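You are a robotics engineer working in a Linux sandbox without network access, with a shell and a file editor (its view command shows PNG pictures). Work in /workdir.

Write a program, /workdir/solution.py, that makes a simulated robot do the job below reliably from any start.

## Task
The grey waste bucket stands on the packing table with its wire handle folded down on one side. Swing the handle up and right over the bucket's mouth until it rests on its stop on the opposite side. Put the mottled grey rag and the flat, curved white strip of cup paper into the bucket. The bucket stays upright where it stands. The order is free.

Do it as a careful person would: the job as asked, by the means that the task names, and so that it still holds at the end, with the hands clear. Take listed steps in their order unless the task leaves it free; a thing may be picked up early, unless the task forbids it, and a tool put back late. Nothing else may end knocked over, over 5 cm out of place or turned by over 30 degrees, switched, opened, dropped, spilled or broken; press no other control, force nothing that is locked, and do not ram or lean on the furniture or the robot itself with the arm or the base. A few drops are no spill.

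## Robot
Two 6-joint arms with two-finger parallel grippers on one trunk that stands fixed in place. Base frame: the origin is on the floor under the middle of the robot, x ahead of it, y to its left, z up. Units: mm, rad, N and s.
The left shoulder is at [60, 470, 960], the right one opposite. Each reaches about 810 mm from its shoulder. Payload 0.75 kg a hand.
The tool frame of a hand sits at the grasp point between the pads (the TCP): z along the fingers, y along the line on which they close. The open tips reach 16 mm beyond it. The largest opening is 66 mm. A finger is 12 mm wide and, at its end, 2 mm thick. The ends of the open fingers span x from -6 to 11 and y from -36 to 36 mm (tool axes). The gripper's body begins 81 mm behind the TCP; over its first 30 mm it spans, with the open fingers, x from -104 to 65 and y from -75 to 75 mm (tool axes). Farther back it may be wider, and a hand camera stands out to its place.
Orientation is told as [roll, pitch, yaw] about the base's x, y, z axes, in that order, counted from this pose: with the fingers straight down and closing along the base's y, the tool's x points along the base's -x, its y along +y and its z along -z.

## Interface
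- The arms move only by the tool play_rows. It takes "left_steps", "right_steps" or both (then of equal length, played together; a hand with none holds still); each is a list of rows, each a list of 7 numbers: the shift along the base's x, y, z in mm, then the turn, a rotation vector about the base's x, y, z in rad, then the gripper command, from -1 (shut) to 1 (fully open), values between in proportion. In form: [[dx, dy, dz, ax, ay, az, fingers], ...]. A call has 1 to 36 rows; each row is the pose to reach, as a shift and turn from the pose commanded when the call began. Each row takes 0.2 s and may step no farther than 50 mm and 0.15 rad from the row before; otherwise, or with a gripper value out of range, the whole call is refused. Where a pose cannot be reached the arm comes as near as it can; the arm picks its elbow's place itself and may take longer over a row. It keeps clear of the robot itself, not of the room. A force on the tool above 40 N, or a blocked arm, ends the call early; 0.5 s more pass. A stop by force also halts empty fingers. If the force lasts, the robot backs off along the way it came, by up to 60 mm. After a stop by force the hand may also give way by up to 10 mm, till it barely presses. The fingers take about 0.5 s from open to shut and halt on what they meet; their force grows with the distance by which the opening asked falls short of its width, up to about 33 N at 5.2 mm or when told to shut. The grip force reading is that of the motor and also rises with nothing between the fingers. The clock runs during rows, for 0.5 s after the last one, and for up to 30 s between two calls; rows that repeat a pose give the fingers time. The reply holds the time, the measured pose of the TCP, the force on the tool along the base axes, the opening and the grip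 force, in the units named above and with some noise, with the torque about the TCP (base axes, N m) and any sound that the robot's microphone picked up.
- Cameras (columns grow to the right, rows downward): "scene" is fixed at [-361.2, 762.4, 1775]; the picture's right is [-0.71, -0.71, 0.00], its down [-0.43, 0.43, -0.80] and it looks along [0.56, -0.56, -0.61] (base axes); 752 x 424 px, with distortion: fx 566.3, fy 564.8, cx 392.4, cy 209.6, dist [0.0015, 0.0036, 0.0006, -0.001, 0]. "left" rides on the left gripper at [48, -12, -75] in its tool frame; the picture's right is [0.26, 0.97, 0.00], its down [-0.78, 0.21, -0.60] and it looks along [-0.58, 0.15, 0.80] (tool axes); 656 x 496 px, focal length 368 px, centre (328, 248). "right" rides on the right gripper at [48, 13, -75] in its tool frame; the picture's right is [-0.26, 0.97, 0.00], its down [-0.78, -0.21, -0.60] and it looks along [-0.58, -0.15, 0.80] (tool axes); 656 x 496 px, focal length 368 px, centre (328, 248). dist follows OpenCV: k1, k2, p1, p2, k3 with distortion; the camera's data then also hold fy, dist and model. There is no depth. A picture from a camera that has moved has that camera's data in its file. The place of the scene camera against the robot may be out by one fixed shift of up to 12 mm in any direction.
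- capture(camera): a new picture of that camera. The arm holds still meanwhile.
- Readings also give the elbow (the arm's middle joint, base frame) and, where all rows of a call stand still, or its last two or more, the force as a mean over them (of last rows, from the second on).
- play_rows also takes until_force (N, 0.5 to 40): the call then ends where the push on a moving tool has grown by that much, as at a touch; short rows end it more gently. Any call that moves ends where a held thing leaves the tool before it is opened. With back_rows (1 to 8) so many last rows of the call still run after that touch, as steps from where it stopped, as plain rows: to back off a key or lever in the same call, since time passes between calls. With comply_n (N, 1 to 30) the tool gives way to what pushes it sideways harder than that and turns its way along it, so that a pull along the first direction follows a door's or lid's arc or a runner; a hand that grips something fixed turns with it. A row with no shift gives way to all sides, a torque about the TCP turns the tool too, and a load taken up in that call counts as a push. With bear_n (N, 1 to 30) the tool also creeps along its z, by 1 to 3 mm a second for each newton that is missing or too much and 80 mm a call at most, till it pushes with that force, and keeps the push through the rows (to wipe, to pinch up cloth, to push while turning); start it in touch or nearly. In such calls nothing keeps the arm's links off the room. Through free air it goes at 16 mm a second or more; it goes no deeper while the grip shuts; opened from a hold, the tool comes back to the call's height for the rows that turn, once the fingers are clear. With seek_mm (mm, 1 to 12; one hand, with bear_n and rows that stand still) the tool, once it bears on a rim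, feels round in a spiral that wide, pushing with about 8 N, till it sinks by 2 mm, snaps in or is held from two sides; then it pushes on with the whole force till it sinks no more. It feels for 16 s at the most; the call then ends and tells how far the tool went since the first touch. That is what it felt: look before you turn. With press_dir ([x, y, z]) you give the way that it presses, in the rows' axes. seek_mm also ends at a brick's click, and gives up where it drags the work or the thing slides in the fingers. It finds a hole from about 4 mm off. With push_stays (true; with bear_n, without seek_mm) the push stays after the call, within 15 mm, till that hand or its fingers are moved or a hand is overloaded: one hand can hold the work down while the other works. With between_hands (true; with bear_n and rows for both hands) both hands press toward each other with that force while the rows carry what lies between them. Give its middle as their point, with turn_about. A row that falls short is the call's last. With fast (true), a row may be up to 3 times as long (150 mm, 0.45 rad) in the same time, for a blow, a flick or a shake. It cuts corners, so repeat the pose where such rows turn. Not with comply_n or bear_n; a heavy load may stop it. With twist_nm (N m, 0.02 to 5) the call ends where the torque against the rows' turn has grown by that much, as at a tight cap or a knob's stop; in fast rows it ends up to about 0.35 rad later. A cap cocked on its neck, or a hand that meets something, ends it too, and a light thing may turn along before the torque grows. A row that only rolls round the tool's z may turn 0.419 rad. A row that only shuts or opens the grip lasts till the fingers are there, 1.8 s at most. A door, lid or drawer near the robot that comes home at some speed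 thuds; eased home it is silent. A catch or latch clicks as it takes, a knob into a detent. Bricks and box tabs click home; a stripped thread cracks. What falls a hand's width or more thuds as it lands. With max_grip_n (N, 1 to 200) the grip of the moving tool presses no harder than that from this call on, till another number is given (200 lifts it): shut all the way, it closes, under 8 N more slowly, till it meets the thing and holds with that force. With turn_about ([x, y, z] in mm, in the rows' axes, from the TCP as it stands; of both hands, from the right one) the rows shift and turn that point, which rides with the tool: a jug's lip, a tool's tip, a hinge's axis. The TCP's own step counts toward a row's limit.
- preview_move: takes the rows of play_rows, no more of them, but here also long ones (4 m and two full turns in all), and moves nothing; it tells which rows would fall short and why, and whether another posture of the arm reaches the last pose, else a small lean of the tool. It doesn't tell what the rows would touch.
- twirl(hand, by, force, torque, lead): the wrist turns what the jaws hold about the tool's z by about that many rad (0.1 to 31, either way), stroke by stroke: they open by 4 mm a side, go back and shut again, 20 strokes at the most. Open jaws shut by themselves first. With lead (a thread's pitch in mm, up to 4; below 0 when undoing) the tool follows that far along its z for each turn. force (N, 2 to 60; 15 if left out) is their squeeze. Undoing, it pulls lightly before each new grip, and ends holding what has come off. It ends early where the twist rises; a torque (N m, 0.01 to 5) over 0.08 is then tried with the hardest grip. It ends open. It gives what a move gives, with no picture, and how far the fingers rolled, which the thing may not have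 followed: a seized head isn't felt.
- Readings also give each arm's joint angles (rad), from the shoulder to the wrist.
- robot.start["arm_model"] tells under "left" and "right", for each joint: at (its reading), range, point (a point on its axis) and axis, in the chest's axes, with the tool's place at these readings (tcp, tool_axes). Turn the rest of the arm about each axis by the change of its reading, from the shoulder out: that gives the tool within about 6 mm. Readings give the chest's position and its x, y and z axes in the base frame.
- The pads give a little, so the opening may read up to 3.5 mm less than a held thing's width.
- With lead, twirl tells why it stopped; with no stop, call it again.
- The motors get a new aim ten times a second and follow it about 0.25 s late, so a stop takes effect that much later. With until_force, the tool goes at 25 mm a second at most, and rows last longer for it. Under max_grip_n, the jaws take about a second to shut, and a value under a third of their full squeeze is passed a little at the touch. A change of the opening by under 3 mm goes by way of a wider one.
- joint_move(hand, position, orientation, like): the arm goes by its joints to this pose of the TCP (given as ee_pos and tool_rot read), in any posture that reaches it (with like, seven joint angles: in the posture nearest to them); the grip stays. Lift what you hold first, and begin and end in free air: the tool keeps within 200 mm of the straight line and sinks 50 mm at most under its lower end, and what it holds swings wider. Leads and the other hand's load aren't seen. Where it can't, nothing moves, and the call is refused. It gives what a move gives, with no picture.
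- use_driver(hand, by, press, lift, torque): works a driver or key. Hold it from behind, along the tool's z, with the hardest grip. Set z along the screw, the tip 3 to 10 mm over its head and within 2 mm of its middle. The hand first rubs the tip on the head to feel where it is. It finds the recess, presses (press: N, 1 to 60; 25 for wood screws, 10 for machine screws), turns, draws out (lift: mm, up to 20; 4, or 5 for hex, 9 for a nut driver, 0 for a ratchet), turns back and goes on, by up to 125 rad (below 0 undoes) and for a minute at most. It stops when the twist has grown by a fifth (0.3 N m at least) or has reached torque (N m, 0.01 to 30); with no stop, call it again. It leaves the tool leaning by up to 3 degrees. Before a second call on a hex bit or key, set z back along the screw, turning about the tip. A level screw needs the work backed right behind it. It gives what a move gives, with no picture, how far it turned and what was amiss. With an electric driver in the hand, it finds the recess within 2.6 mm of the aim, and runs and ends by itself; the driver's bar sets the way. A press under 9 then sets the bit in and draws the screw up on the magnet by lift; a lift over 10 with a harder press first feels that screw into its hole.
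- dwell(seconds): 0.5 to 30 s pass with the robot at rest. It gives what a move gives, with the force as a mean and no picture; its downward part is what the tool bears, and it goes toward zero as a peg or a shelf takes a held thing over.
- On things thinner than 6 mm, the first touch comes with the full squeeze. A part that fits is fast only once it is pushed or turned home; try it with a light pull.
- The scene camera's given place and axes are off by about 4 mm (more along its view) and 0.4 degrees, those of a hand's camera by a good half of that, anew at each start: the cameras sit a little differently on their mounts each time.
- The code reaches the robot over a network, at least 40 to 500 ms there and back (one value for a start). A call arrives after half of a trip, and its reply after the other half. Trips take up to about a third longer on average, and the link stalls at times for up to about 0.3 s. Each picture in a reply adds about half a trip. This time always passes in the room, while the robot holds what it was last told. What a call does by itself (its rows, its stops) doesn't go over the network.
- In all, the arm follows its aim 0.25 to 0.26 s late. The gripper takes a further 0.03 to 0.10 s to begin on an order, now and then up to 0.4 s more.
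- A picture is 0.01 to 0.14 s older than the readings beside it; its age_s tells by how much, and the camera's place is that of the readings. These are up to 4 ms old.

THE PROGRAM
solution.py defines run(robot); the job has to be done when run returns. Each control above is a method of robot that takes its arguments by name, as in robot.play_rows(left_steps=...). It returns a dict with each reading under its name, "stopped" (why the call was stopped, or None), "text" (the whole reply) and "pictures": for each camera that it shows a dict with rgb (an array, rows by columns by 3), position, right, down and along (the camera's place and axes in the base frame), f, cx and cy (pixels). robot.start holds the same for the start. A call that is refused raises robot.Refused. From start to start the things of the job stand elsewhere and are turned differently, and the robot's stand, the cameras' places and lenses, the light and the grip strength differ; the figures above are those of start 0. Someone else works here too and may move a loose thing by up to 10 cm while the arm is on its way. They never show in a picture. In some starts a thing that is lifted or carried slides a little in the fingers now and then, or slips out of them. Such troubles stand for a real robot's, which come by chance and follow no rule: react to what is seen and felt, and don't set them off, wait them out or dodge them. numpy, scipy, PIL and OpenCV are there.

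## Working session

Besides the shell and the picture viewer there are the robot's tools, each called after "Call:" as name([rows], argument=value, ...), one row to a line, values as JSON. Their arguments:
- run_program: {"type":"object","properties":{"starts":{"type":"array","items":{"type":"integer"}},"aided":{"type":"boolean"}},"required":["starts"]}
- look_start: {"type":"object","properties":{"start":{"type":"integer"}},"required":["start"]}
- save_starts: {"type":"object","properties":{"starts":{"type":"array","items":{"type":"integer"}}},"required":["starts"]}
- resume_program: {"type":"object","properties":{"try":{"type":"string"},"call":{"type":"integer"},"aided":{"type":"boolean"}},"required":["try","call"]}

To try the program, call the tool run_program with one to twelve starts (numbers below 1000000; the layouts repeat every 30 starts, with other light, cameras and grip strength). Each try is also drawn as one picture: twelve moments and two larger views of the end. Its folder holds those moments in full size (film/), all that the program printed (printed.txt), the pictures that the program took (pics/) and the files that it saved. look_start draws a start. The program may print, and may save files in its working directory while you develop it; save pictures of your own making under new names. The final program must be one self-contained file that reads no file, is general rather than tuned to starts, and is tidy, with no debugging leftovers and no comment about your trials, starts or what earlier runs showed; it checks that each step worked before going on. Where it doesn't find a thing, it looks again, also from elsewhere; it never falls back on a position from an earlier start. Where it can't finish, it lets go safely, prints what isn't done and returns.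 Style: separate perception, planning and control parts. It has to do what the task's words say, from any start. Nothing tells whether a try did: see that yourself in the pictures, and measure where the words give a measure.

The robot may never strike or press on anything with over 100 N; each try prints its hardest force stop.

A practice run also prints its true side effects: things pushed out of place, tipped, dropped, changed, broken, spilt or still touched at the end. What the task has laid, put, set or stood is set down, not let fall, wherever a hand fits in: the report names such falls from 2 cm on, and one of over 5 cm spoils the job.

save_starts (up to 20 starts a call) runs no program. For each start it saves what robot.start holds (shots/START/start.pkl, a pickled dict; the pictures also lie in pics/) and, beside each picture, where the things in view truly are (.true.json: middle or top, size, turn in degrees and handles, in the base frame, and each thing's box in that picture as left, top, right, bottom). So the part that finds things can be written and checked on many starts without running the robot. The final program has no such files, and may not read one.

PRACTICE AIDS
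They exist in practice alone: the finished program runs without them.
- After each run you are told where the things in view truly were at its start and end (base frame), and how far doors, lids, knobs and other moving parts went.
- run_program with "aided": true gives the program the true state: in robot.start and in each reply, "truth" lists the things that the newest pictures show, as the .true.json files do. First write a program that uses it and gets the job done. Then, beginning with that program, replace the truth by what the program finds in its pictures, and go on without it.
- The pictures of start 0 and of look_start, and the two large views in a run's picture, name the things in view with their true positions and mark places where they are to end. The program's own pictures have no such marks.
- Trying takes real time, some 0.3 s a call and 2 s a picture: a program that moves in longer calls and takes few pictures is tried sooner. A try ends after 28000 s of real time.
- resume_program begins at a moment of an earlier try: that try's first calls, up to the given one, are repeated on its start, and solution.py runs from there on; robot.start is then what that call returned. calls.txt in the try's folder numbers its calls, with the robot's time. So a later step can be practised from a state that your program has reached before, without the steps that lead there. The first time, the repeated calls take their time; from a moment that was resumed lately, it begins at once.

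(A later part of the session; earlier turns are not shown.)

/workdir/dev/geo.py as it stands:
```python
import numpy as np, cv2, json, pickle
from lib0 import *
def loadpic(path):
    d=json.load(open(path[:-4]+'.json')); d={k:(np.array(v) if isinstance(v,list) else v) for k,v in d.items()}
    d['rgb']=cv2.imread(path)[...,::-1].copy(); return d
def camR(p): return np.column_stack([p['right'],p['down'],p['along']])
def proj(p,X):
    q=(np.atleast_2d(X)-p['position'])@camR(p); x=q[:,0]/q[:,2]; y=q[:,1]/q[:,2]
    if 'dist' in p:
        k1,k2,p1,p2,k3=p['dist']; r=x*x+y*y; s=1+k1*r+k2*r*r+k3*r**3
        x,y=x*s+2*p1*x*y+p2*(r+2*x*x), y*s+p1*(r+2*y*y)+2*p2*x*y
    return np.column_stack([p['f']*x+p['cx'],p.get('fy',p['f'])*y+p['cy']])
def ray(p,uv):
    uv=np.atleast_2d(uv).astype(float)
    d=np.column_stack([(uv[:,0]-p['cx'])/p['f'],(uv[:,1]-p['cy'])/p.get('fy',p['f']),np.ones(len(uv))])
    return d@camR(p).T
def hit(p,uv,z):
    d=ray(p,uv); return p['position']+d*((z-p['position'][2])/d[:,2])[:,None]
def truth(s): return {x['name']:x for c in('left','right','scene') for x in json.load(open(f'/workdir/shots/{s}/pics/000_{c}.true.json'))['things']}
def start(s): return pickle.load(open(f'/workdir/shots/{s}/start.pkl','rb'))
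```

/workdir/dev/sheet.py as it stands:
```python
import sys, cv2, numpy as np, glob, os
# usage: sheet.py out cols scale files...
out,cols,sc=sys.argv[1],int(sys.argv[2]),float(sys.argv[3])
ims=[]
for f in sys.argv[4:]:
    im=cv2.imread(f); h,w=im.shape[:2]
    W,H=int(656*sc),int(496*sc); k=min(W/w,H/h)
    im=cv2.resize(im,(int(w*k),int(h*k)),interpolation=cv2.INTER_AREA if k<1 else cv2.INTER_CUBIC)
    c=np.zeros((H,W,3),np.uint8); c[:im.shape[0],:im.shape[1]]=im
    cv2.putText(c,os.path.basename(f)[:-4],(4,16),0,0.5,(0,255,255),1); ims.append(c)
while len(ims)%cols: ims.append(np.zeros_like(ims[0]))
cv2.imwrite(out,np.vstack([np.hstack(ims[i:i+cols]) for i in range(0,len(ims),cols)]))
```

View /workdir/v/a.png

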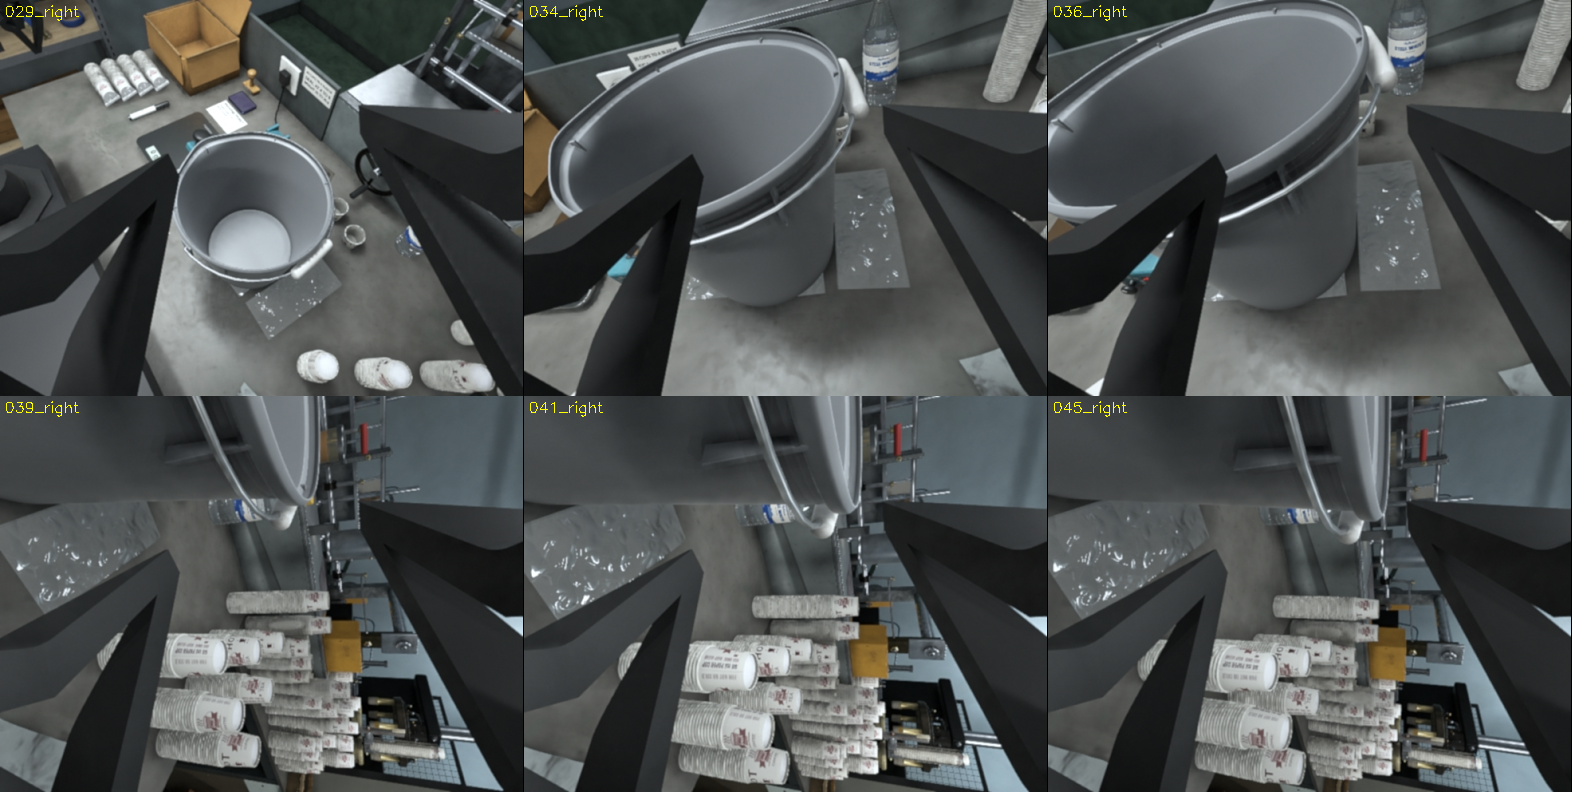

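```bash
mkdir -p /workdir/dev/parts; cd /workdir/dev; cat > parts/a_base.py <<'EOF'
"""Swing the waste bucket's handle over, then put the rag and the paper strip in.

Units are mm and rad, in the robot's base frame unless a name says otherwise.
The file has four parts: models, perception, planning and control.
"""
import itertools
from collections import namedtuple

import cv2
import numpy as np
from scipy.ndimage import gaussian_filter, map_coordinates
from scipy.optimize import least_squares
from scipy.spatial.transform import Rotation

# =============================================================================
# Models: geometry, the robot, the things of the job
# =============================================================================

X, Y, Z = np.eye(3)
DOWN = np.diag([-1.0, 1.0, -1.0])        # tool axes at roll = pitch = yaw = 0


def unit(v):
    return np.asarray(v, float) / np.linalg.norm(v)


def turn(vector):
    return Rotation.from_rotvec(vector).as_matrix()


def turn_vector(matrix):
    return Rotation.from_matrix(matrix).as_rotvec()


def about_z(angle):
    c, s = np.cos(angle), np.sin(angle)
    return np.array([[c, -s, 0], [s, c, 0], [0, 0, 1]])


def about_y(angle):
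    c, s = np.cos(angle), np.sin(angle)
    return np.array([[c, 0, s], [0, 1, 0], [-s, 0, c]])


def level(angle):
    """The horizontal unit vector with this heading."""
    return np.array([np.cos(angle), np.sin(angle), 0.0])


def wrap(angle):
    return (angle + np.pi) % (2 * np.pi) - np.pi


def axes_from(z, y):
    """Axes with this z, and with y as near to the given one as it can be."""
    z = unit(z)
    y = unit(y - z * np.dot(y, z))
    return np.column_stack([np.cross(y, z), y, z])


class Pose(namedtuple("Pose", "p R")):
    """A frame: its origin, and its axes as the columns of R."""

    def place(self, points):
        return self.p + np.asarray(points, float) @ self.R.T

    def local(self, points):
        return (np.asarray(points, float) - self.p) @ self.R

    def __matmul__(self, other):
        return Pose(self.place(other.p), self.R @ other.R)

    def inverse(self):
        return Pose(-self.p @ self.R, self.R.T)

    def shifted(self, shift):
        return Pose(self.p + shift, self.R)

    def toward(self, other, share):
        return Pose(self.p + share * (other.p - self.p),
                    turn(share * turn_vector(other.R @ self.R.T)) @ self.R)

    def line_to(self, other, step=15.0, angle=0.08):
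        """Evenly spaced poses from here (left out) to the other pose."""
        need = max(np.linalg.norm(other.p - self.p) / step,
                   np.linalg.norm(turn_vector(other.R @ self.R.T)) / angle)
        count = max(1, int(np.ceil(need)))
        return [self.toward(other, k / count) for k in range(1, count + 1)]


# ---- the arms ---------------------------------------------------------------

SIDES = ("left", "right")
SHOULDER = {"left": np.array([60.0, 470, 960]), "right": np.array([60.0, -470, 960])}
JOINT_SIGN = {"left": np.array([-1, 1, 1, -1, 1, -1]), "right": np.ones(6)}
UPPER_ARM, FOREARM, WRIST_TO_TCP, ELBOW_BEND = 305.9, 300.0, 200.0, 0.1974
JOINT_LOW = np.array([-3.054, -1.815, 0.035, -3.054, -1.8326, -3.054])
JOINT_HIGH = np.array([3.054, 1.2217, 3.1067, 3.054, 2.199, 3.054])
REST = np.array([0.0, -0.335, 1.585, 0.0, 1.9, 0.0])
FULL_OPENING = 66.0
TIP_Z, TIP_X = 16.0, (-6.0, 4.5)         # the edge of a fingertip in tool axes


def arm_chain(side, q):
    """Elbow, wrist and tool pose at these joint angles."""
    heading = about_z(q[0])
    elbow = SHOULDER[side] + heading @ about_y(q[1] + ELBOW_BEND)[:, 2] * UPPER_ARM
    forearm = heading @ about_y(q[1] + q[2])
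    wrist = elbow + forearm[:, 2] * FOREARM
    axes = forearm @ about_z(q[3]) @ about_y(q[4]) @ about_z(q[5])
    return elbow, wrist, Pose(wrist + axes[:, 2] * WRIST_TO_TCP, axes)


def tool_pose(side, q):
    return arm_chain(side, q)[2]


def postures(side, pose):
    """The joint angles (none, one or two sets) that put the tool at this pose."""
    reach = pose.p - pose.R[:, 2] * WRIST_TO_TCP - SHOULDER[side]
    length = np.linalg.norm(reach)
    if not 60 < length < UPPER_ARM + FOREARM:
        return []
    heading = np.arctan2(reach[1], reach[0])
    slope = np.arctan2(np.hypot(*reach[:2]), reach[2])
    excess = UPPER_ARM ** 2 - FOREARM ** 2
    upper = slope - np.arccos((length ** 2 + excess) / (2 * UPPER_ARM * length))
    fore = slope + np.arccos((length ** 2 - excess) / (2 * FOREARM * length))
    rest = (about_z(heading) @ about_y(fore)).T @ pose.R
    bend = np.arccos(np.clip(rest[2, 2], -1, 1))
    first, last = np.arctan2(rest[1, 2], rest[0, 2]), np.arctan2(rest[2, 1], -rest[2, 0])
    wrists = (first, bend, last), (wrap(first + np.pi), -bend, wrap(last + np.pi))
    found = [np.array([heading, upper - ELBOW_BEND, fore - upper + ELBOW_BEND, *w]) for w in wrists]
    return [q for q in found if joint_room(q) > 0]


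def joint_room(q):
    return min((q - JOINT_LOW).min(), (JOINT_HIGH - q).min())


def box_points(x, y, z, counts):
    return np.array(list(itertools.product(*(np.linspace(*span, n) for span, n in zip((x, y, z), counts)))))


HAND_BODY = np.vstack([
    box_points((-28, 28), (-77, 77), (-102, -60), (3, 7, 2)),       # finger rail
    box_points((-108, -60), (-23, 23), (-125, -80), (3, 3, 2)),     # bracket
    box_points((45, 65), (-24, 24), (-92, -70), (2, 3, 2)),         # camera
    box_points((-33, 33), (-35, 35), (-225, -110), (3, 3, 5))])     # wrist


def finger_points(opening):
    """Points on the two wedge-shaped fingers, in tool axes."""
    points = []
    for share in np.linspace(0, 1, 5):
        for x in (TIP_X[0] - 12 * share, TIP_X[1] + 17.5 * share):
            for y in (opening / 2, opening / 2 + 2 + 25 * share):
                points += [(x, sign * y, TIP_Z - 71 * share) for sign in (-1, 1)]
    return np.array(points)


# ---- the table and the bucket -----------------------------------------------
# The bucket's frame lies in the middle of the handle's hinge line: z is up, y
# runs along that line and x points to the side where the handle starts.

TABLE_Z = 750.0
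HINGE_Z = 995.0
RIM_TOP, RIM_BOTTOM, RIM_OUTER, RIM_INNER = 21.0, 7.0, 138.5, 131.0
FLOOR_LEVEL, FLOOR_RADIUS = -241.0, 101.5
WIRE_RADIUS = 146.0
STOP_DROOP = np.radians(3)               # on either stop the handle hangs this far below level


def handle_point(swing, along):
    """A point of the wire; swing counts from the starting side, along from the hinge at -y."""
    out = WIRE_RADIUS * np.sin(along)
    return np.stack([out * np.cos(swing), -WIRE_RADIUS * np.cos(along), out * np.sin(swing)], -1)
EOF
cat > parts/c_swing.py <<'EOF'
# ---- the swing of the handle ------------------------------------------------
# The open fingers serve as a loose fork round the wire, so that the arm cannot
# drag the light bucket. The lower pad is a ramp that slopes down to the wall.

RAMP = np.radians(38)
FORK_OPENING = 30.0
FORK_DEPTH = 27.0                        # from the fingertips to the wire
SWING_FROM = np.radians(42)              # the fork is narrowed from this angle of the handle on


class Scoop:
    """Tool poses, in the bucket's frame, for working one fingertip under the wire."""

    def __init__(self, bearing, heading, lower):
        self.out = level(bearing)
        self.lower = lower                                  # which finger, as the sign of tool y
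        normal = np.cos(RAMP) * Z - np.sin(RAMP) * self.out
        forward = level(heading)
        forward = unit(forward - Z * forward @ normal / normal[2] * 1.0) if False else unit(forward - Z * (forward @ normal) / normal[2])
        self.axes = axes_from(forward, -lower * normal)
        self.slant = abs(wrap(heading - bearing - np.pi))
        self.tip_x = min(TIP_X, key=lambda x: x * self.axes[:, 0] @ self.out)

    def tip(self, opening=FULL_OPENING):
        """The innermost corner of the lower fingertip, in tool axes."""
        return np.array([self.tip_x, self.lower * opening / 2, TIP_Z])

    def pose(self, radius, height):
        return Pose(self.out * radius + Z * height - self.axes @ self.tip(), self.axes)
EOF
cat > plan0.py <<'EOF'
import sys; sys.path.insert(0,'/workdir/dev')
exec(open('/workdir/dev/parts/a_base.py').read()); exec(open('/workdir/dev/parts/c_swing.py').read())
from geo import truth
np.set_printoptions(precision=2,suppress=True,linewidth=170)
def bucket_pose(T):
    h=T['waste bucket handle']; a=np.array(h['axis']); yaw=np.arctan2(a[1],a[0]); return Pose(np.array(h['pivot'],float),about_z(yaw-np.pi/2))
def swing_path(end,g0,g1,psi,lower,pitch):
    # end=-1: works at the hinge at -y
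    b0=end*(np.pi/2-g0); b1=end*(np.pi/2+g1); head=-end*np.pi/2+psi
    s0=Scoop(b0,head,lower); s1=Scoop(b1,head,-lower)
    mid=axes_from(np.cos(pitch)*level(head)-np.sin(pitch)*Z, lower*X)
    out=[s0.pose(185,12),s0.pose(139,-22),s0.pose(139,25),s0.pose(120,36)]
    for t in np.linspace(0,1,13):
        th=SWING_FROM+t*(np.pi-2*SWING_FROM); g=g0+(g1-g0)*t
        R=Pose(0*X,s0.axes).toward(Pose(0*X,mid),2*t).R if t<.5 else Pose(0*X,mid).toward(Pose(0*X,s1.axes),2*t-1).R
        w=handle_point(th,g if end<0 else np.pi-g); out.append(Pose(w+R[:,2]*(FORK_DEPTH-TIP_Z),R))
    out+=[s1.pose(120,36),s1.pose(141,25),s1.pose(143,-20),s1.pose(185,12)]
    return s0,s1,out
if __name__=='__main__':
  for s in range(30):
    B=bucket_pose(truth(s)); res=[]
    for side,end,lower,g0,g1,psi in itertools.product(SIDES,(-1,1),(-1,1),np.radians([42,52]),np.radians([42,52]),np.radians([-24,-12,0,12,24])):
        s0,s1,path=swing_path(end,g0,g1,psi,lower,np.radians(35))
        if max(s0.slant,s1.slant)>np.radians(68): continue
        for q in postures(side,B@path[0]):
            qs=[q]
            for p in path[1:]:
                c=[x for x in postures(side,B@p) if np.abs(x-qs[-1]).max()<.9]
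                if not c: break
                qs.append(c[0])
            else:
                qs=np.array(qs); m=min(min(joint_room(x) for x in qs),np.abs(qs[:,4]).min()-.1,qs[:,2].min()-.4)
                cam='in ' if (s0.axes[:,0]@X)<0 else 'out'
                res.append((min(m,.45)-.1*s0.slant-.05*s1.slant,m,side,end,cam,np.degrees([g0,g1,psi,s0.slant,s1.slant]).round(),qs))
    res.sort(key=lambda r:-r[0]); print(s,B.p[:2],round(np.degrees(np.arctan2(B.R[1,0],B.R[0,0]))),len(res),end=' ')
    for cam in('in ','out'):
        r=[x for x in res if x[4]==cam]
        print('|',*([round(r[0][1],2),*r[0][2:6]] if r else ['none']),end=' ')
    print()
EOF
time python3 plan0.py
```

```text
0 [430. 113.] -116 31 | 0.32 left -1 in  [52. 42. 12. 40. 54.] | 0.32 left -1 out [52. 42. 12. 40. 54.] 
1 [484.  94.] -84 48 | 0.45 left -1 in  [ 42.  42. -12.  54.  30.] | 0.45 left -1 out [ 42.  42. -12.  54.  30.] 
2 [491. -23.] -171 59 | 0.53 right 1 in  [ 42.  42. -24.  18.  66.] | 0.53 right 1 out [ 42.  42. -24.  18.  66.] 
3 [437.  67.] -110 40 | 0.44 left -1 in  [52. 42.  0. 52. 42.] | 0.44 left -1 out [52. 42.  0. 52. 42.] 
4 [469.  61.] -22 32 | 0.28 left 1 in  [42. 42. 24. 66. 18.] | 0.26 left 1 out [42. 42. 24. 66. 18.] 
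5 [446.  41.] -89 48 | 0.47 right -1 in  [42. 42. 24. 18. 66.] | 0.47 right -1 out [42. 42. 24. 18. 66.] 
6 [382.  24.] -91 48 | 0.54 right -1 in  [42. 42. 24. 18. 66.] | 0.54 right -1 out [42. 42. 24. 18. 66.] 
7 [434.  54.] -7 82 | 0.46 left 1 in  [42. 42. 12. 54. 30.] | 0.46 left 1 out [42. 42. 12. 54. 30.] 
8 [452. -20.] -94 48 | 0.61 right -1 in  [42. 42. 24. 18. 66.] | 0.61 right -1 out [42. 42. 24. 18. 66.] 
9 [448.  64.] -9 76 | 0.45 left 1 in  [42. 42. 12. 54. 30.] | 0.45 left 1 out [42. 42. 12. 54. 30.] 
10 [508.  86.] -92 52 | 0.49 left -1 in  [ 52.  42. -12.  64.  30.] | 0.48 left -1 out [ 52.  42. -12.  64.  30.] 
11 [456.  88.] -7 68 | 0.47 left 1 in  [42. 42. 12. 54. 30.] | 0.47 left 1 out [42. 42. 12. 54. 30.] 
12 [466.  91.] -167 60 | 0.45 left -1 in  [42. 52.  0. 42. 52.] | 0.44 left -1 out [42. 52.  0. 42. 52.] 
13 [355.  57.] -113 48 | 0.53 left -1 in  [52. 42.  0. 52. 42.] | 0.53 left -1 out [52. 42.  0. 52. 42.] 
14 [484.  25.] -90 48 | 0.47 right -1 in  [42. 42. 24. 18. 66.] | 0.47 right -1 out [42. 42. 24. 18. 66.] 
15 [498.  80.] -92 52 | 0.53 left -1 in  [ 52.  42. -12.  64.  30.] | 0.53 left -1 out [ 52.  42. -12.  64.  30.] 
16 [461.  -6.] -85 48 | 0.48 right -1 in  [42. 52. 12. 30. 64.] | 0.48 right -1 out [42. 52. 12. 30. 64.] 
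17 [442. 139.] -91 48 | 0.57 left -1 in  [ 42.  42. -12.  54.  30.] | 0.56 left -1 out [ 42.  42. -12.  54.  30.] 
18 [449.  61.] -113 40 | 0.35 left -1 in  [52. 42.  0. 52. 42.] | 0.34 left -1 out [52. 42.  0. 52. 42.] 
19 [477.  59.] -16 48 | 0.47 left 1 in  [42. 42. 24. 66. 18.] | 0.46 left 1 out [42. 42. 24. 66. 18.] 
20 [435.   3.] -167 74 | 0.58 right 1 in  [ 42.  42. -24.  18.  66.] | 0.58 right 1 out [ 42.  42. -24.  18.  66.] 
21 [411.  50.] -7 82 | 0.49 left 1 in  [42. 42. 12. 54. 30.] | 0.49 left 1 out [42. 42. 12. 54. 30.] 
22 [413.  66.] -10 84 | 0.51 left 1 in  [42. 42. 12. 54. 30.] | 0.51 left 1 out [42. 42. 12. 54. 30.] 
23 [434.  12.] -92 48 | 0.55 right -1 in  [42. 42. 24. 18. 66.] | 0.54 right -1 out [42. 42. 24. 18. 66.] 
24 [544.  78.] -96 52 | 0.33 left -1 in  [ 42.  42. -12.  54.  30.] | 0.33 left -1 out [ 42.  42. -12.  54.  30.] 
25 [339.  83.] -91 41 | 0.51 left -1 in  [ 42.  42. -12.  54.  30.] | 0.46 left -1 out [42. 42.  0. 42. 42.] Traceback (most recent call last):
  File "/workdir/dev/plan0.py", line 21, in <module>
    B=bucket_pose(truth(s)); res=[]
  File "/workdir/dev/plan0.py", line 6, in bucket_pose
    h=T['waste bucket handle']; a=np.array(h['axis']); yaw=np.arctan2(a[1],a[0]); return Pose(np.array(h['pivot'],float),about_z(yaw-np.pi/2))
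      ~^^^^^^^^^^^^^^^^^^^^^^^
KeyError: 'waste bucket handle'

real	0m7.472s
user	0m6.594s
sys	0m0.189s
```

```bash
cd /workdir/dev; cat > plan1.py <<'EOF'
from plan0 import *
def bucket_pose(T):
    b=T['waste bucket']; return Pose(np.array([*b['centre'][:2],995.]),about_z(np.radians(b['yaw'])-np.pi/2))
if __name__=='__main__':
  for s in range(30):
    T=truth(s); B=bucket_pose(T); res=[]
    for side,end,lower,g0,g1,psi in itertools.product(SIDES,(-1,1),(-1,1),np.radians([42,52]),np.radians([42,52]),np.radians([-24,-16,-8,0,8,16,24])):
        s0,s1,path=swing_path(end,g0,g1,psi,lower,np.radians(35))
        if max(s0.slant,s1.slant)>np.radians(68): continue
        for q in postures(side,B@path[0]):
            qs=[q]
            for p in path[1:]:
                c=[x for x in postures(side,B@p) if np.abs(x-qs[-1]).max()<.9]
                if not c: break
                qs.append(c[0])
            else:
                qs=np.array(qs); m=min(min(joint_room(x) for x in qs),np.abs(qs[:,4]).min()-.1,qs[:,2].min()-.4)
                cam='in ' if (s0.axes[:,0]@X)<0 else 'out'
                P=np.vstack([p.place(HAND_BODY) for p in path]); cl=np.maximum(np.hypot(P[:,0],P[:,1])-139,P[:,2]-21).min()
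                if cl<12: continue
                res.append((min(m,.3)-.1*s0.slant-.05*s1.slant,m,side,end,cam,np.degrees([g0,g1,psi,s0.slant,s1.slant]).round(),round(cl),round(P[:,2].min()+995),qs))
    res.sort(key=lambda r:-r[0]); print(s,B.p[:2],round(np.degrees(np.arctan2(B.R[1,0],B.R[0,0]))),T.get('sealer arm',{}).get('handles'),end=' ')
    for sd in SIDES:
        r=[x for x in res if x[2]==sd]
        print('|',*([round(r[0][1],2),*r[0][2:8]] if r else ['none']),end=' ')
    print()
EOF
time python3 plan1.py; cd ..; python3 dev/sheet.py v/a.png 3 0.8 runs/005_start1/pics/0{17,19,31}_*.png runs/005_start4/pics/0{17,29}_*.png runs/005_start2/pics/027_*.png
```

```text
0 [430. 113.] -115 [[499.0, 350.0, 961.0]] | 0.37 left -1 in  [52. 42.  8. 44. 50.] 23 965 | none 
1 [484.  94.] -84 [[499.0, 300.0, 961.0]] | 0.39 left -1 in  [42. 42. -8. 50. 34.] 20 963 | 0.25 right -1 out [42. 42. 24. 18. 66.] 14 952 
2 [491. -23.] -171 None | 0.38 left -1 in  [42. 42.  8. 34. 50.] 23 965 | 0.53 right 1 out [ 42.  42. -24.  18.  66.] 14 952 
3 [437.  67.] -110 [[499.0, 300.0, 961.0]] | 0.33 left -1 in  [52. 42.  8. 44. 50.] 23 965 | none 
4 [470.  61.] -23 None | none | 0.24 right -1 out [42. 42.  8. 34. 50.] 30 965 
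5 [447.  41.] -89 None | 0.35 left -1 in  [42. 42. -8. 50. 34.] 20 963 | 0.47 right -1 out [42. 42. 24. 18. 66.] 14 952 
6 [383.  24.] -91 [[499.0, 300.0, 961.0]] | 0.41 left -1 in  [42. 42. -8. 50. 34.] 20 963 | 0.54 right -1 out [42. 42. 24. 18. 66.] 14 952 
7 [434.  54.] -8 [[499.0, 300.0, 961.0]] | 0.39 left 1 out [42. 42.  8. 50. 34.] 26 963 | 0.27 right -1 in  [42. 42. -8. 50. 34.] 20 963 
8 [453. -20.] -94 None | 0.36 left -1 in  [ 42.  42. -16.  58.  26.] 12 956 | 0.61 right -1 out [42. 42. 24. 18. 66.] 14 952 
9 [448.  64.] -9 [[499.0, 300.0, 961.0]] | 0.38 left 1 out [42. 42.  8. 50. 34.] 26 963 | 0.3 right -1 in  [42. 42.  0. 42. 42.] 26 968 
10 [508.  86.] -92 [[499.0, 300.0, 961.0]] | 0.34 left -1 in  [42. 42. -8. 50. 34.] 20 963 | none 
11 [456.  88.] -7 [[499.0, 300.0, 961.0]] | 0.41 left 1 out [42. 42.  8. 50. 34.] 26 963 | 0.35 right -1 in  [42. 42.  0. 42. 42.] 26 968 
12 [466.  91.] -167 [[499.0, 350.0, 961.0]] | 0.4 left -1 in  [42. 42.  8. 34. 50.] 23 965 | 0.27 right 1 out [ 42.  42. -24.  18.  66.] 14 952 
13 [355.  57.] -114 [[499.0, 300.0, 961.0]] | 0.36 left -1 in  [42. 42.  0. 42. 42.] 26 968 | none 
14 [484.  25.] -90 None | 0.41 left -1 in  [ 42.  42. -16.  58.  26.] 12 956 | 0.47 right -1 out [42. 42. 24. 18. 66.] 14 952 
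15 [498.  80.] -92 None | 0.35 left -1 in  [42. 42. -8. 50. 34.] 20 963 | none 
16 [462.  -6.] -85 None | 0.23 left -1 in  [ 42.  42. -16.  58.  26.] 12 956 | 0.39 right -1 out [42. 42. 24. 18. 66.] 14 952 
17 [442. 139.] -91 [[499.0, 350.0, 961.0]] | 0.32 left -1 in  [42. 42.  8. 34. 50.] 23 965 | none 
18 [449.  61.] -113 [[499.0, 300.0, 961.0]] | 0.3 left -1 in  [52. 42.  8. 44. 50.] 23 965 | none 
19 [477.  59.] -16 [[499.0, 300.0, 961.0]] | 0.17 left 1 in  [42. 42. 16. 58. 26.] 12 956 | 0.3 right -1 in  [42. 42.  0. 42. 42.] 26 968 
20 [435.   3.] -167 None | 0.35 left -1 in  [42. 52.  0. 42. 52.] 21 963 | 0.57 right 1 out [ 42.  42. -24.  18.  66.] 14 952 
21 [411.  50.] -7 [[499.0, 300.0, 961.0]] | 0.32 left 1 out [42. 42.  0. 42. 42.] 30 969 | 0.27 right -1 in  [52. 42.  0. 52. 42.] 18 961 
22 [413.  66.] -10 [[499.0, 300.0, 961.0]] | 0.34 left 1 out [42. 42.  0. 42. 42.] 30 969 | 0.3 right -1 out [42. 42.  0. 42. 42.] 30 969 
23 [434.  12.] -92 [[499.0, 300.0, 961.0]] | 0.32 left -1 in  [42. 42. -8. 50. 34.] 20 963 | 0.55 right -1 out [42. 42. 24. 18. 66.] 14 952 
24 [544.  78.] -96 None | 0.3 left -1 out [42. 42. -8. 50. 34.] 26 963 | none 
25 [339.  83.] -91 [[499.0, 300.0, 961.0]] | 0.3 left -1 out [42. 42. 16. 26. 58.] 24 959 | none 
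26 [535.  44.] -87 None | 0.34 left -1 in  [ 42.  42. -16.  58.  26.] 12 956 | 0.3 right -1 out [42. 42. 24. 18. 66.] 14 952 
27 [460. 116.] -91 [[499.0, 400.0, 961.0]] | 0.35 left -1 in  [42. 42.  0. 42. 42.] 26 968 | none 
28 [414.  61.] -18 [[499.0, 300.0, 961.0]] | 0.37 left 1 out [42. 42.  8. 50. 34.] 26 963 | 0.14 right -1 out [42. 42.  8. 34. 50.] 30 965 
29 [476.  24.] -76 None | none | 0.34 right -1 in  [42. 42. 16. 26. 58.] 15 958 
real	0m11.382s
user	0m11.169s
sys	0m0.046s
[ WARN:0@0.072] global loadsave.cpp:275 findDecoder imread_('runs/005_start2/pics/027_*.png'): can't open/read file: check file path/integrity
Traceback (most recent call last):
  File "/workdir/dev/sheet.py", line 6, in <module>
    im=cv2.imread(f); h,w=im.shape[:2]
                          ^^^^^^^^
AttributeError: 'NoneType' object has no attribute 'shape'
```

View /workdir/v/a.png

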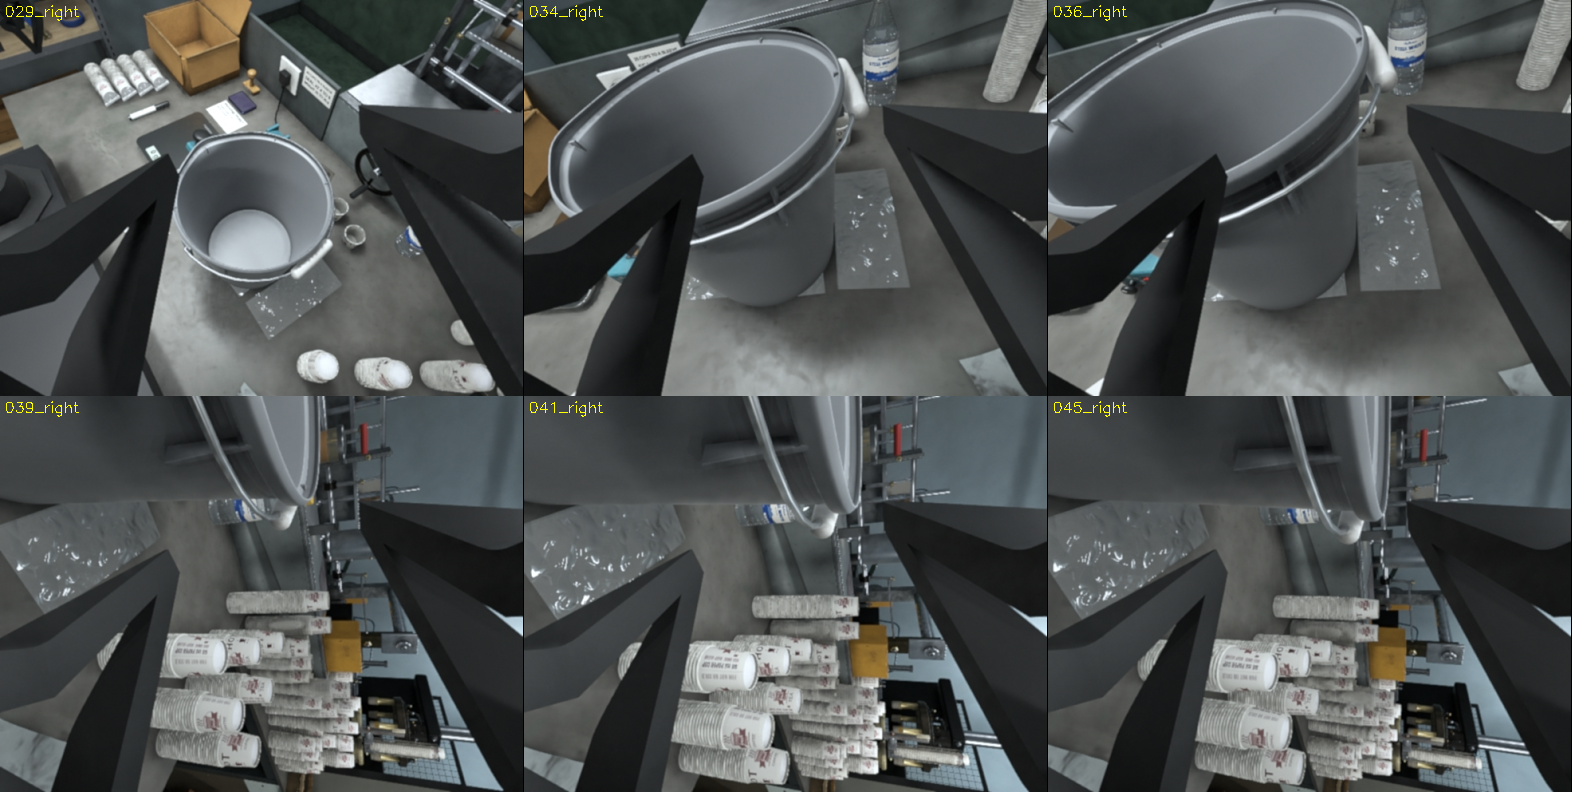

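```bash
cd /workdir/dev; cat > parts/c_swing.py <<'EOF'
# =============================================================================
# Planning
# =============================================================================

# ---- free moves -------------------------------------------------------------

CLUTTER_TOP = 905.0                      # cup stacks and the robot's own platform end below this
SEALER_CORNER, SEALER_TOP = (440.0, 235.0), 995.0    # the sealer's lever stands beyond this x and y


def arm_points(side, q, opening=FULL_OPENING):
    """Points on the hand and on the underside of the forearm."""
    elbow, wrist, tool = arm_chain(side, q)
    return np.vstack([tool.place(np.vstack([HAND_BODY, finger_points(opening)])),
                      np.linspace(elbow, wrist, 8) - 40 * Z])


def room_to_bucket(points, bucket, radius=RIM_OUTER):
    """How far the points stay from the bucket, taken as a solid cylinder."""
    local = bucket.local(points)
    return np.maximum(np.hypot(local[:, 0], local[:, 1]) - radius, local[:, 2] - RIM_TOP).min()


def room_to_sealer(points):
    return np.max([SEALER_CORNER[0] - points[:, 0], SEALER_CORNER[1] - points[:, 1],
                   points[:, 2] - SEALER_TOP], axis=0).min()


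def room_in_air(side, q, bucket):
    points = arm_points(side, q)
    return min(room_to_bucket(points, bucket, WIRE_RADIUS + 12), room_to_sealer(points),
               points[:, 2].min() - CLUTTER_TOP)


def route(side, start, goal, bucket):
    """Postures that lead from start to goal through free air, or None."""
    need = min(25.0, room_in_air(side, start, bucket) - 3, room_in_air(side, goal, bucket) - 3)

    def free(a, b):
        steps = np.linspace(a, b, 3 + int(np.abs(b - a).max() / 0.08))
        return all(room_in_air(side, q, bucket) > need for q in steps)

    if free(start, goal):
        return [goal]
    rng = np.random.default_rng(0)
    for attempt in range(400):
        via = (start + goal) / 2 + rng.normal(size=6) * (0.1 + attempt / 300) - [0, 0.25, 0, 0, 0, 0]
        if joint_room(via) > 0.1 and abs(via[4]) > 0.2 and room_in_air(side, via, bucket) > 25 \
                and free(start, via) and free(via, goal):
            return [via, goal]
    return None


def nearest_posture(side, pose, near):
    return min(postures(side, pose), key=lambda q: np.abs(q - near).max(), default=None)


def track(side, poses, q):
    """The postures through these poses from q on, or None if the arm cannot follow them."""
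    path = []
    for pose in poses:
        following = nearest_posture(side, pose, q)
        if following is None or np.abs(following - q).max() > 0.9:
            return None
        q = following
        path.append(q)
    return np.array(path)


def ease(path):
    """How far a path stays from joint limits, a straight wrist and a straight elbow."""
    return min(min(map(joint_room, path)), np.abs(path[:, 4]).min() - 0.1, path[:, 2].min() - 0.4)


# ---- the swing of the handle ------------------------------------------------
# The open fingers serve as a loose fork round the wire, so that the arm cannot
# drag the light bucket. The lower pad is a ramp that slopes down to the wall.

RAMP = np.radians(40)
FORK_OPENING = 30.0
FORK_DEPTH = 27.0                        # from the fingertips to the wire
FORK_SWING = np.radians(42)              # the narrowed fork takes over at this angle of the handle


class Scoop:
    """Tool poses, in the bucket's frame, that bring one fingertip under the wire."""

    def __init__(self, bearing, heading, lower):
        self.out = level(bearing)
        self.lower = lower                                  # which finger: the sign of tool y
        self.slant = abs(wrap(heading - bearing - np.pi))
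        normal = np.cos(RAMP) * Z - np.sin(RAMP) * self.out
        forward = level(heading) - Z * (level(heading) @ normal) / normal[2]
        self.axes = axes_from(forward, -lower * normal)
        tip_x = min(TIP_X, key=lambda x: x * self.axes[:, 0] @ self.out)
        self.tip = np.array([tip_x, lower * FULL_OPENING / 2, TIP_Z])   # its innermost corner

    def pose(self, radius, height):
        return Pose(self.out * radius + Z * height - self.axes @ self.tip, self.axes)


class Swing:
    """One way of cranking the handle over, with the tool pointing along the hinge line."""

    def __init__(self, hinge, lower, along, veer):
        self.hinge, self.along = hinge, along               # hinge: the sign of its y
        headings = -hinge * np.pi / 2 + np.array(veer)
        self.lift = Scoop(hinge * (np.pi / 2 - along[0]), headings[0], lower)
        self.land = Scoop(hinge * (np.pi / 2 + along[1]), headings[1], -lower)
        self.upright = axes_from(np.cos(RAMP) * level(headings.mean()) - np.sin(RAMP) * Z, lower * X)

    def fork(self, share):
        """The tool pose at this share of the carried part of the swing."""
        along = np.interp(share, (0, 1), self.along)
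        wire = handle_point(np.interp(share, (0, 1), (FORK_SWING, np.pi - FORK_SWING)),
                            along if self.hinge < 0 else np.pi - along)
        end = self.lift if share < 0.5 else self.land
        axes = Pose(wire, self.upright).toward(Pose(wire, end.axes), abs(2 * share - 1)).R
        return Pose(wire + axes[:, 2] * (FORK_DEPTH - TIP_Z), axes)

    def outline(self):
        stations = ((185, 60), (180, 10), (139, -22), (139, 25), (120, 36))
        return ([self.lift.pose(*s) for s in stations] + [self.fork(s) for s in np.linspace(0, 1, 9)]
                + [self.land.pose(*s) for s in stations[::-1]])


def plan_swings(bucket):
    """Feasible (side, swing, first posture) choices, the best first."""
    found = []
    veers = [v for v in itertools.product(np.radians(np.arange(-24, 25, 12)), repeat=2) if abs(v[0] - v[1]) < 0.5]
    alongs = np.radians([(42, 42), (52, 42), (42, 52)])
    for hinge, lower, along, veer in itertools.product((-1, 1), (-1, 1), alongs, veers):
        swing = Swing(hinge, lower, along, veer)
        if swing.lift.slant > np.radians(56) or swing.land.slant > np.radians(68):
            continue
        poses = [bucket @ pose for pose in swing.outline()]
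        body = np.vstack([pose.place(HAND_BODY) for pose in poses])
        room = room_to_bucket(body, bucket)
        if room < 14 or room_to_sealer(body) < 0:
            continue
        for side in SIDES:
            for q in postures(side, poses[0]):
                path = track(side, poses, q)
                if path is not None:
                    merit = (min(ease(path), 0.3) + 0.005 * min(room, 26) - 0.1 * swing.lift.slant
                             - 0.04 * swing.land.slant - 0.05 * abs(veer[0] - veer[1]))
                    found.append((merit, side, swing, q))
    return [choice[1:] for choice in sorted(found, key=lambda choice: -choice[0])]
EOF
cat > parts/d_arm.py <<'EOF'
# =============================================================================
# Control
# =============================================================================


class Setback(Exception):
    """A step did not work out."""


JOINT_PLAY = np.array([7, 38, 16, 10, 14, 9]) * 1e-3    # how far an aim must reverse before its joint follows


class Arm:
    """One arm. It keeps track of how far each joint lags its aim and leads by that much."""

    def __init__(self, robot, side):
        self.robot, self.side = robot, side
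        self.reading = robot.start
        self.aim = self.posture()
        self.sense = np.zeros(6)                 # the way in which each joint was last driven
        self.opening = FULL_OPENING

    def read(self, name):
        return self.reading[f"{self.side}_{name}"]

    def pose(self):
        return Pose(np.array(self.read("ee_pos"), float),
                    Rotation.from_euler("xyz", self.read("tool_rot")).as_matrix() @ DOWN)

    def posture(self):
        coarse = np.delete(self.read("joint angles"), 2) * JOINT_SIGN[self.side]
        fine = nearest_posture(self.side, self.pose(), coarse)
        return fine if fine is not None and np.abs(fine - coarse).max() < 0.01 else coarse

    def picture(self):
        return self.robot.capture(camera=self.side)["pictures"][self.side]

    def travel(self, goal, bucket):
        """Go to a posture through free air."""
        stops = route(self.side, self.posture(), goal, bucket)
        if stops is None:
            raise Setback("no free way for the arm")
        for q in stops:
            before, pose = self.posture(), tool_pose(self.side, q)
            self.reading = self.robot.joint_move(
                hand=self.side, position=pose.p.tolist(),
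                orientation=Rotation.from_matrix(pose.R @ DOWN).as_euler("xyz").tolist(),
                like=np.insert(q * JOINT_SIGN[self.side], 2, 0.0).tolist())
            self.aim, self.sense = q, np.sign(q - before)
            if np.abs(self.posture() - q).max() > 0.15:
                self.aim = self.posture()
                raise Setback("the arm did not get through")

    def play(self, aims, openings, **options):
        """Send the motors through these postures. True if no call was stopped."""
        steps, last, opening = [], tool_pose(self.side, self.aim), self.opening
        for aim, following in zip(aims, openings):
            line = last.line_to(tool_pose(self.side, aim), 45, 0.14)
            steps += zip(line, np.linspace(opening, following, len(line) + 1)[1:])
            last, opening = line[-1], following
        origin, lag = tool_pose(self.side, self.aim), self.posture() - self.aim
        for first in range(0, len(steps), 36):
            batch = steps[first:first + 36]
            rows = [[*map(float, pose.p - origin.p), *map(float, turn_vector(pose.R @ origin.R.T)),
                     float(2 * width / FULL_OPENING - 1)] for pose, width in batch]
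            self.reading = self.robot.play_rows(**{f"{self.side}_steps": rows}, **options)
            origin, self.opening = batch[-1]
            if self.reading["stopped"]:
                self.aim = self.posture() - lag
                return False
        self.aim = aims[-1]
        return True

    def follow(self, poses, opening=None, **options):
        """Take the tool through these poses, the fingers going evenly to the opening."""
        q = self.posture()
        path = track(self.side, poses, q)
        if path is None:
            raise Setback("a pose is out of reach")
        lag, aims = q - self.aim, []
        for target in path:
            moving = np.abs(target - q) > 0.0012
            sense = np.where(moving, np.sign(target - q), self.sense)
            lag = lag - (sense - self.sense) * JOINT_PLAY / 2
            q, self.sense = np.where(moving, target, q), sense
            aims.append(q - lag)
        opening = self.opening if opening is None else opening
        return self.play(aims, np.linspace(self.opening, opening, len(aims) + 1)[1:], **options)

    def move(self, pose, opening=None, step=15.0, **options):
        return self.follow(self.pose().line_to(pose, step), opening, **options)

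    def settle(self, pose, within=1.2, step=15.0):
        """Go to a pose and correct until the readings agree with it."""
        for _ in range(5):
            if not self.move(pose, step=step):
                raise Setback("the hand met something")
            if np.linalg.norm(self.pose().p - pose.p) < within:
                return
EOF
cat > build.sh <<'EOF'
#!/bin/bash
cd /workdir/dev; python3 - <<'P'
import glob
open('/workdir/dev/sol.py','w').write('\n\n'.join(open(f).read() for f in sorted(glob.glob('/workdir/dev/parts/*.py'))))
P
EOF
chmod +x build.sh; ./build.sh
cat > rec.py <<'EOF'
import pickle, numpy as np
class Rec:
    """wraps the robot, records replies, keeps the truth"""
    def __init__(s,r):
        s._r=r; s.start=r.start; s.Refused=r.Refused; s.truth={}; s.log=[]; s.last=r.start; s.tag=''; s._note(r.start); s.n=0
    def _note(s,rep):
        for t in rep.get('truth',[]) or []: s.truth[t['name']]=t
        s.fresh={t['name']:t for t in rep.get('truth',[]) or []}
    def __getattr__(s,name):
        f=getattr(s._r,name)
        def g(**k):
            rep=f(**k); s._note(rep); s.n+=1
            if 'left_ee_pos' in rep: s.last=rep
            s.log.append(dict(n=s.n,call=name,args=k,tag=s.tag,rep=dict(rep),last={a:b for a,b in s.last.items() if a not in('pictures','truth')},truth=dict(s.truth)))
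            return rep
        return g
    def save(s): pickle.dump(s.log,open('log.pkl','wb'))
EOF
cat > exp1.py <<'EOF'
from sol import *
from rec import Rec
import pickle
np.set_printoptions(precision=1,suppress=True,linewidth=170)
def run(robot):
    robot=Rec(robot); b=robot.truth['waste bucket']; B=Pose(np.array([*b['centre'][:2],995.]),about_z(np.radians(b['yaw'])-np.pi/2))
    side,sw,q=plan_swings(B)[0]; arm=Arm(robot,side); lags=[]
    print(side,sw.hinge,sw.lift.lower,np.degrees([*sw.along,sw.lift.slant,sw.land.slant]),'cam in' if sw.lift.axes[0,0]<0 else 'cam out')
    play=arm.play
    def logged(aims,*a,**k):
        q0=arm.posture(); r=play(aims,*a,**k); lags.append((q0,arm.aim.copy(),arm.posture(),arm.sense.copy())); return r
    arm.play=logged
    def rep(tag,want=None):
        robot.tag=tag; arm.picture(); t=robot.fresh
        if 'waste bucket handle' not in t or 'waste bucket' not in t: robot.capture(camera='scene'); t={**t,**robot.fresh}
        h=t.get('waste bucket handle',{}); b=t.get('waste bucket',{})
        print(tag,'n',robot.n,'err',None if want is None else arm.pose().p-want.p,'now',h.get('now'),b.get('centre'),b.get('tilt'),b.get('yaw'))
    try:
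        arm.travel(q,B); print(arm.reading['text'][:600]); rep('hover')
        for tag,r,h in(('pre',180,10),('near',155,-10),('under',139,-22),('up0',137,0),('up1',137,13),('up2',137,26),('in',120,36)):
            w=B@sw.lift.pose(r,h); arm.settle(w,step=8); rep(tag,w)
        w=B@sw.fork(0); arm.move(w,FORK_OPENING,step=5); rep('fork0',w)
        for a,c in((0,.3),(.3,.5),(.5,.7),(.7,1)):
            P=[B@sw.fork(s) for s in np.linspace(a,c,9)[1:]]; arm.follow(P); rep('fork%.1f'%c,P[-1])
        w=B@sw.land.pose(120,36); arm.move(w,FULL_OPENING,step=5); rep('open',w)
        for tag,r,h in(('dn2',140,26),('dn1',141,10),('dn0',142,-20),('out',180,10),('away',185,60)):
            w=B@sw.land.pose(r,h); arm.settle(w,step=6); rep(tag,w)
    finally:
        robot.save(); pickle.dump(lags,open('lags.pkl','wb'))
EOF
cat > ../solution.py <<'EOF'
import sys; sys.path.insert(0,'/workdir/dev')
from exp1 import run
EOF
cat > plan2.py <<'EOF'
from sol import *
from geo import truth
import time
for s in range(30):
    b=truth(s)['waste bucket']; B=Pose(np.array([*b['centre'][:2],995.]),about_z(np.radians(b['yaw'])-np.pi/2)); t=time.time(); P=plan_swings(B); side,sw,q=P[0]
    print(s,b['yaw'],len(P),side,sw.hinge,np.degrees([*sw.along,sw.lift.slant,sw.land.slant]).round(),'in' if sw.lift.axes[0,0]<0 else 'out',round(ease(track(side,[B@p for p in sw.outline()],q)),2),len(route(side,REST,q,B)),round(time.time()-t,1))
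EOF
python3 plan2.py
```

```text
0 -25.0 92 left -1 [52. 42. 40. 54.] out 0.29 1 0.2
1 6.0 76 left -1 [42. 42. 42. 18.] in 0.29 1 0.2
2 -81.0 63 left -1 [42. 42. 30. 42.] out 0.34 1 0.3
3 -20.0 118 left -1 [52. 42. 52. 42.] out 0.38 1 0.3
4 67.0 59 right -1 [42. 42. 42. 18.] in 0.35 1 0.2
5 1.0 60 left -1 [42. 42. 54. 30.] out 0.3 1 0.3
6 -1.0 54 left -1 [42. 42. 54. 30.] out 0.34 1 0.3
7 82.0 83 right -1 [42. 42. 30. 42.] out 0.33 1 0.2
8 -4.0 66 left -1 [42. 42. 54. 30.] out 0.25 1 0.2
9 81.0 64 right -1 [42. 42. 42. 42.] out 0.42 1 0.2
10 -2.0 87 left -1 [42. 42. 42. 30.] out 0.33 1 0.3
11 83.0 46 right -1 [42. 42. 42. 42.] out 0.36 1 0.2Traceback (most recent call last):
  File "/workdir/dev/plan2.py", line 5, in <module>
    b=truth(s)['waste bucket']; B=Pose(np.array([*b['centre'][:2],995.]),about_z(np.radians(b['yaw'])-np.pi/2)); t=time.time(); P=plan_swings(B); side,sw,q=P[0]
                                                                                                                                                            ~^^^
IndexError: list index out of range
```

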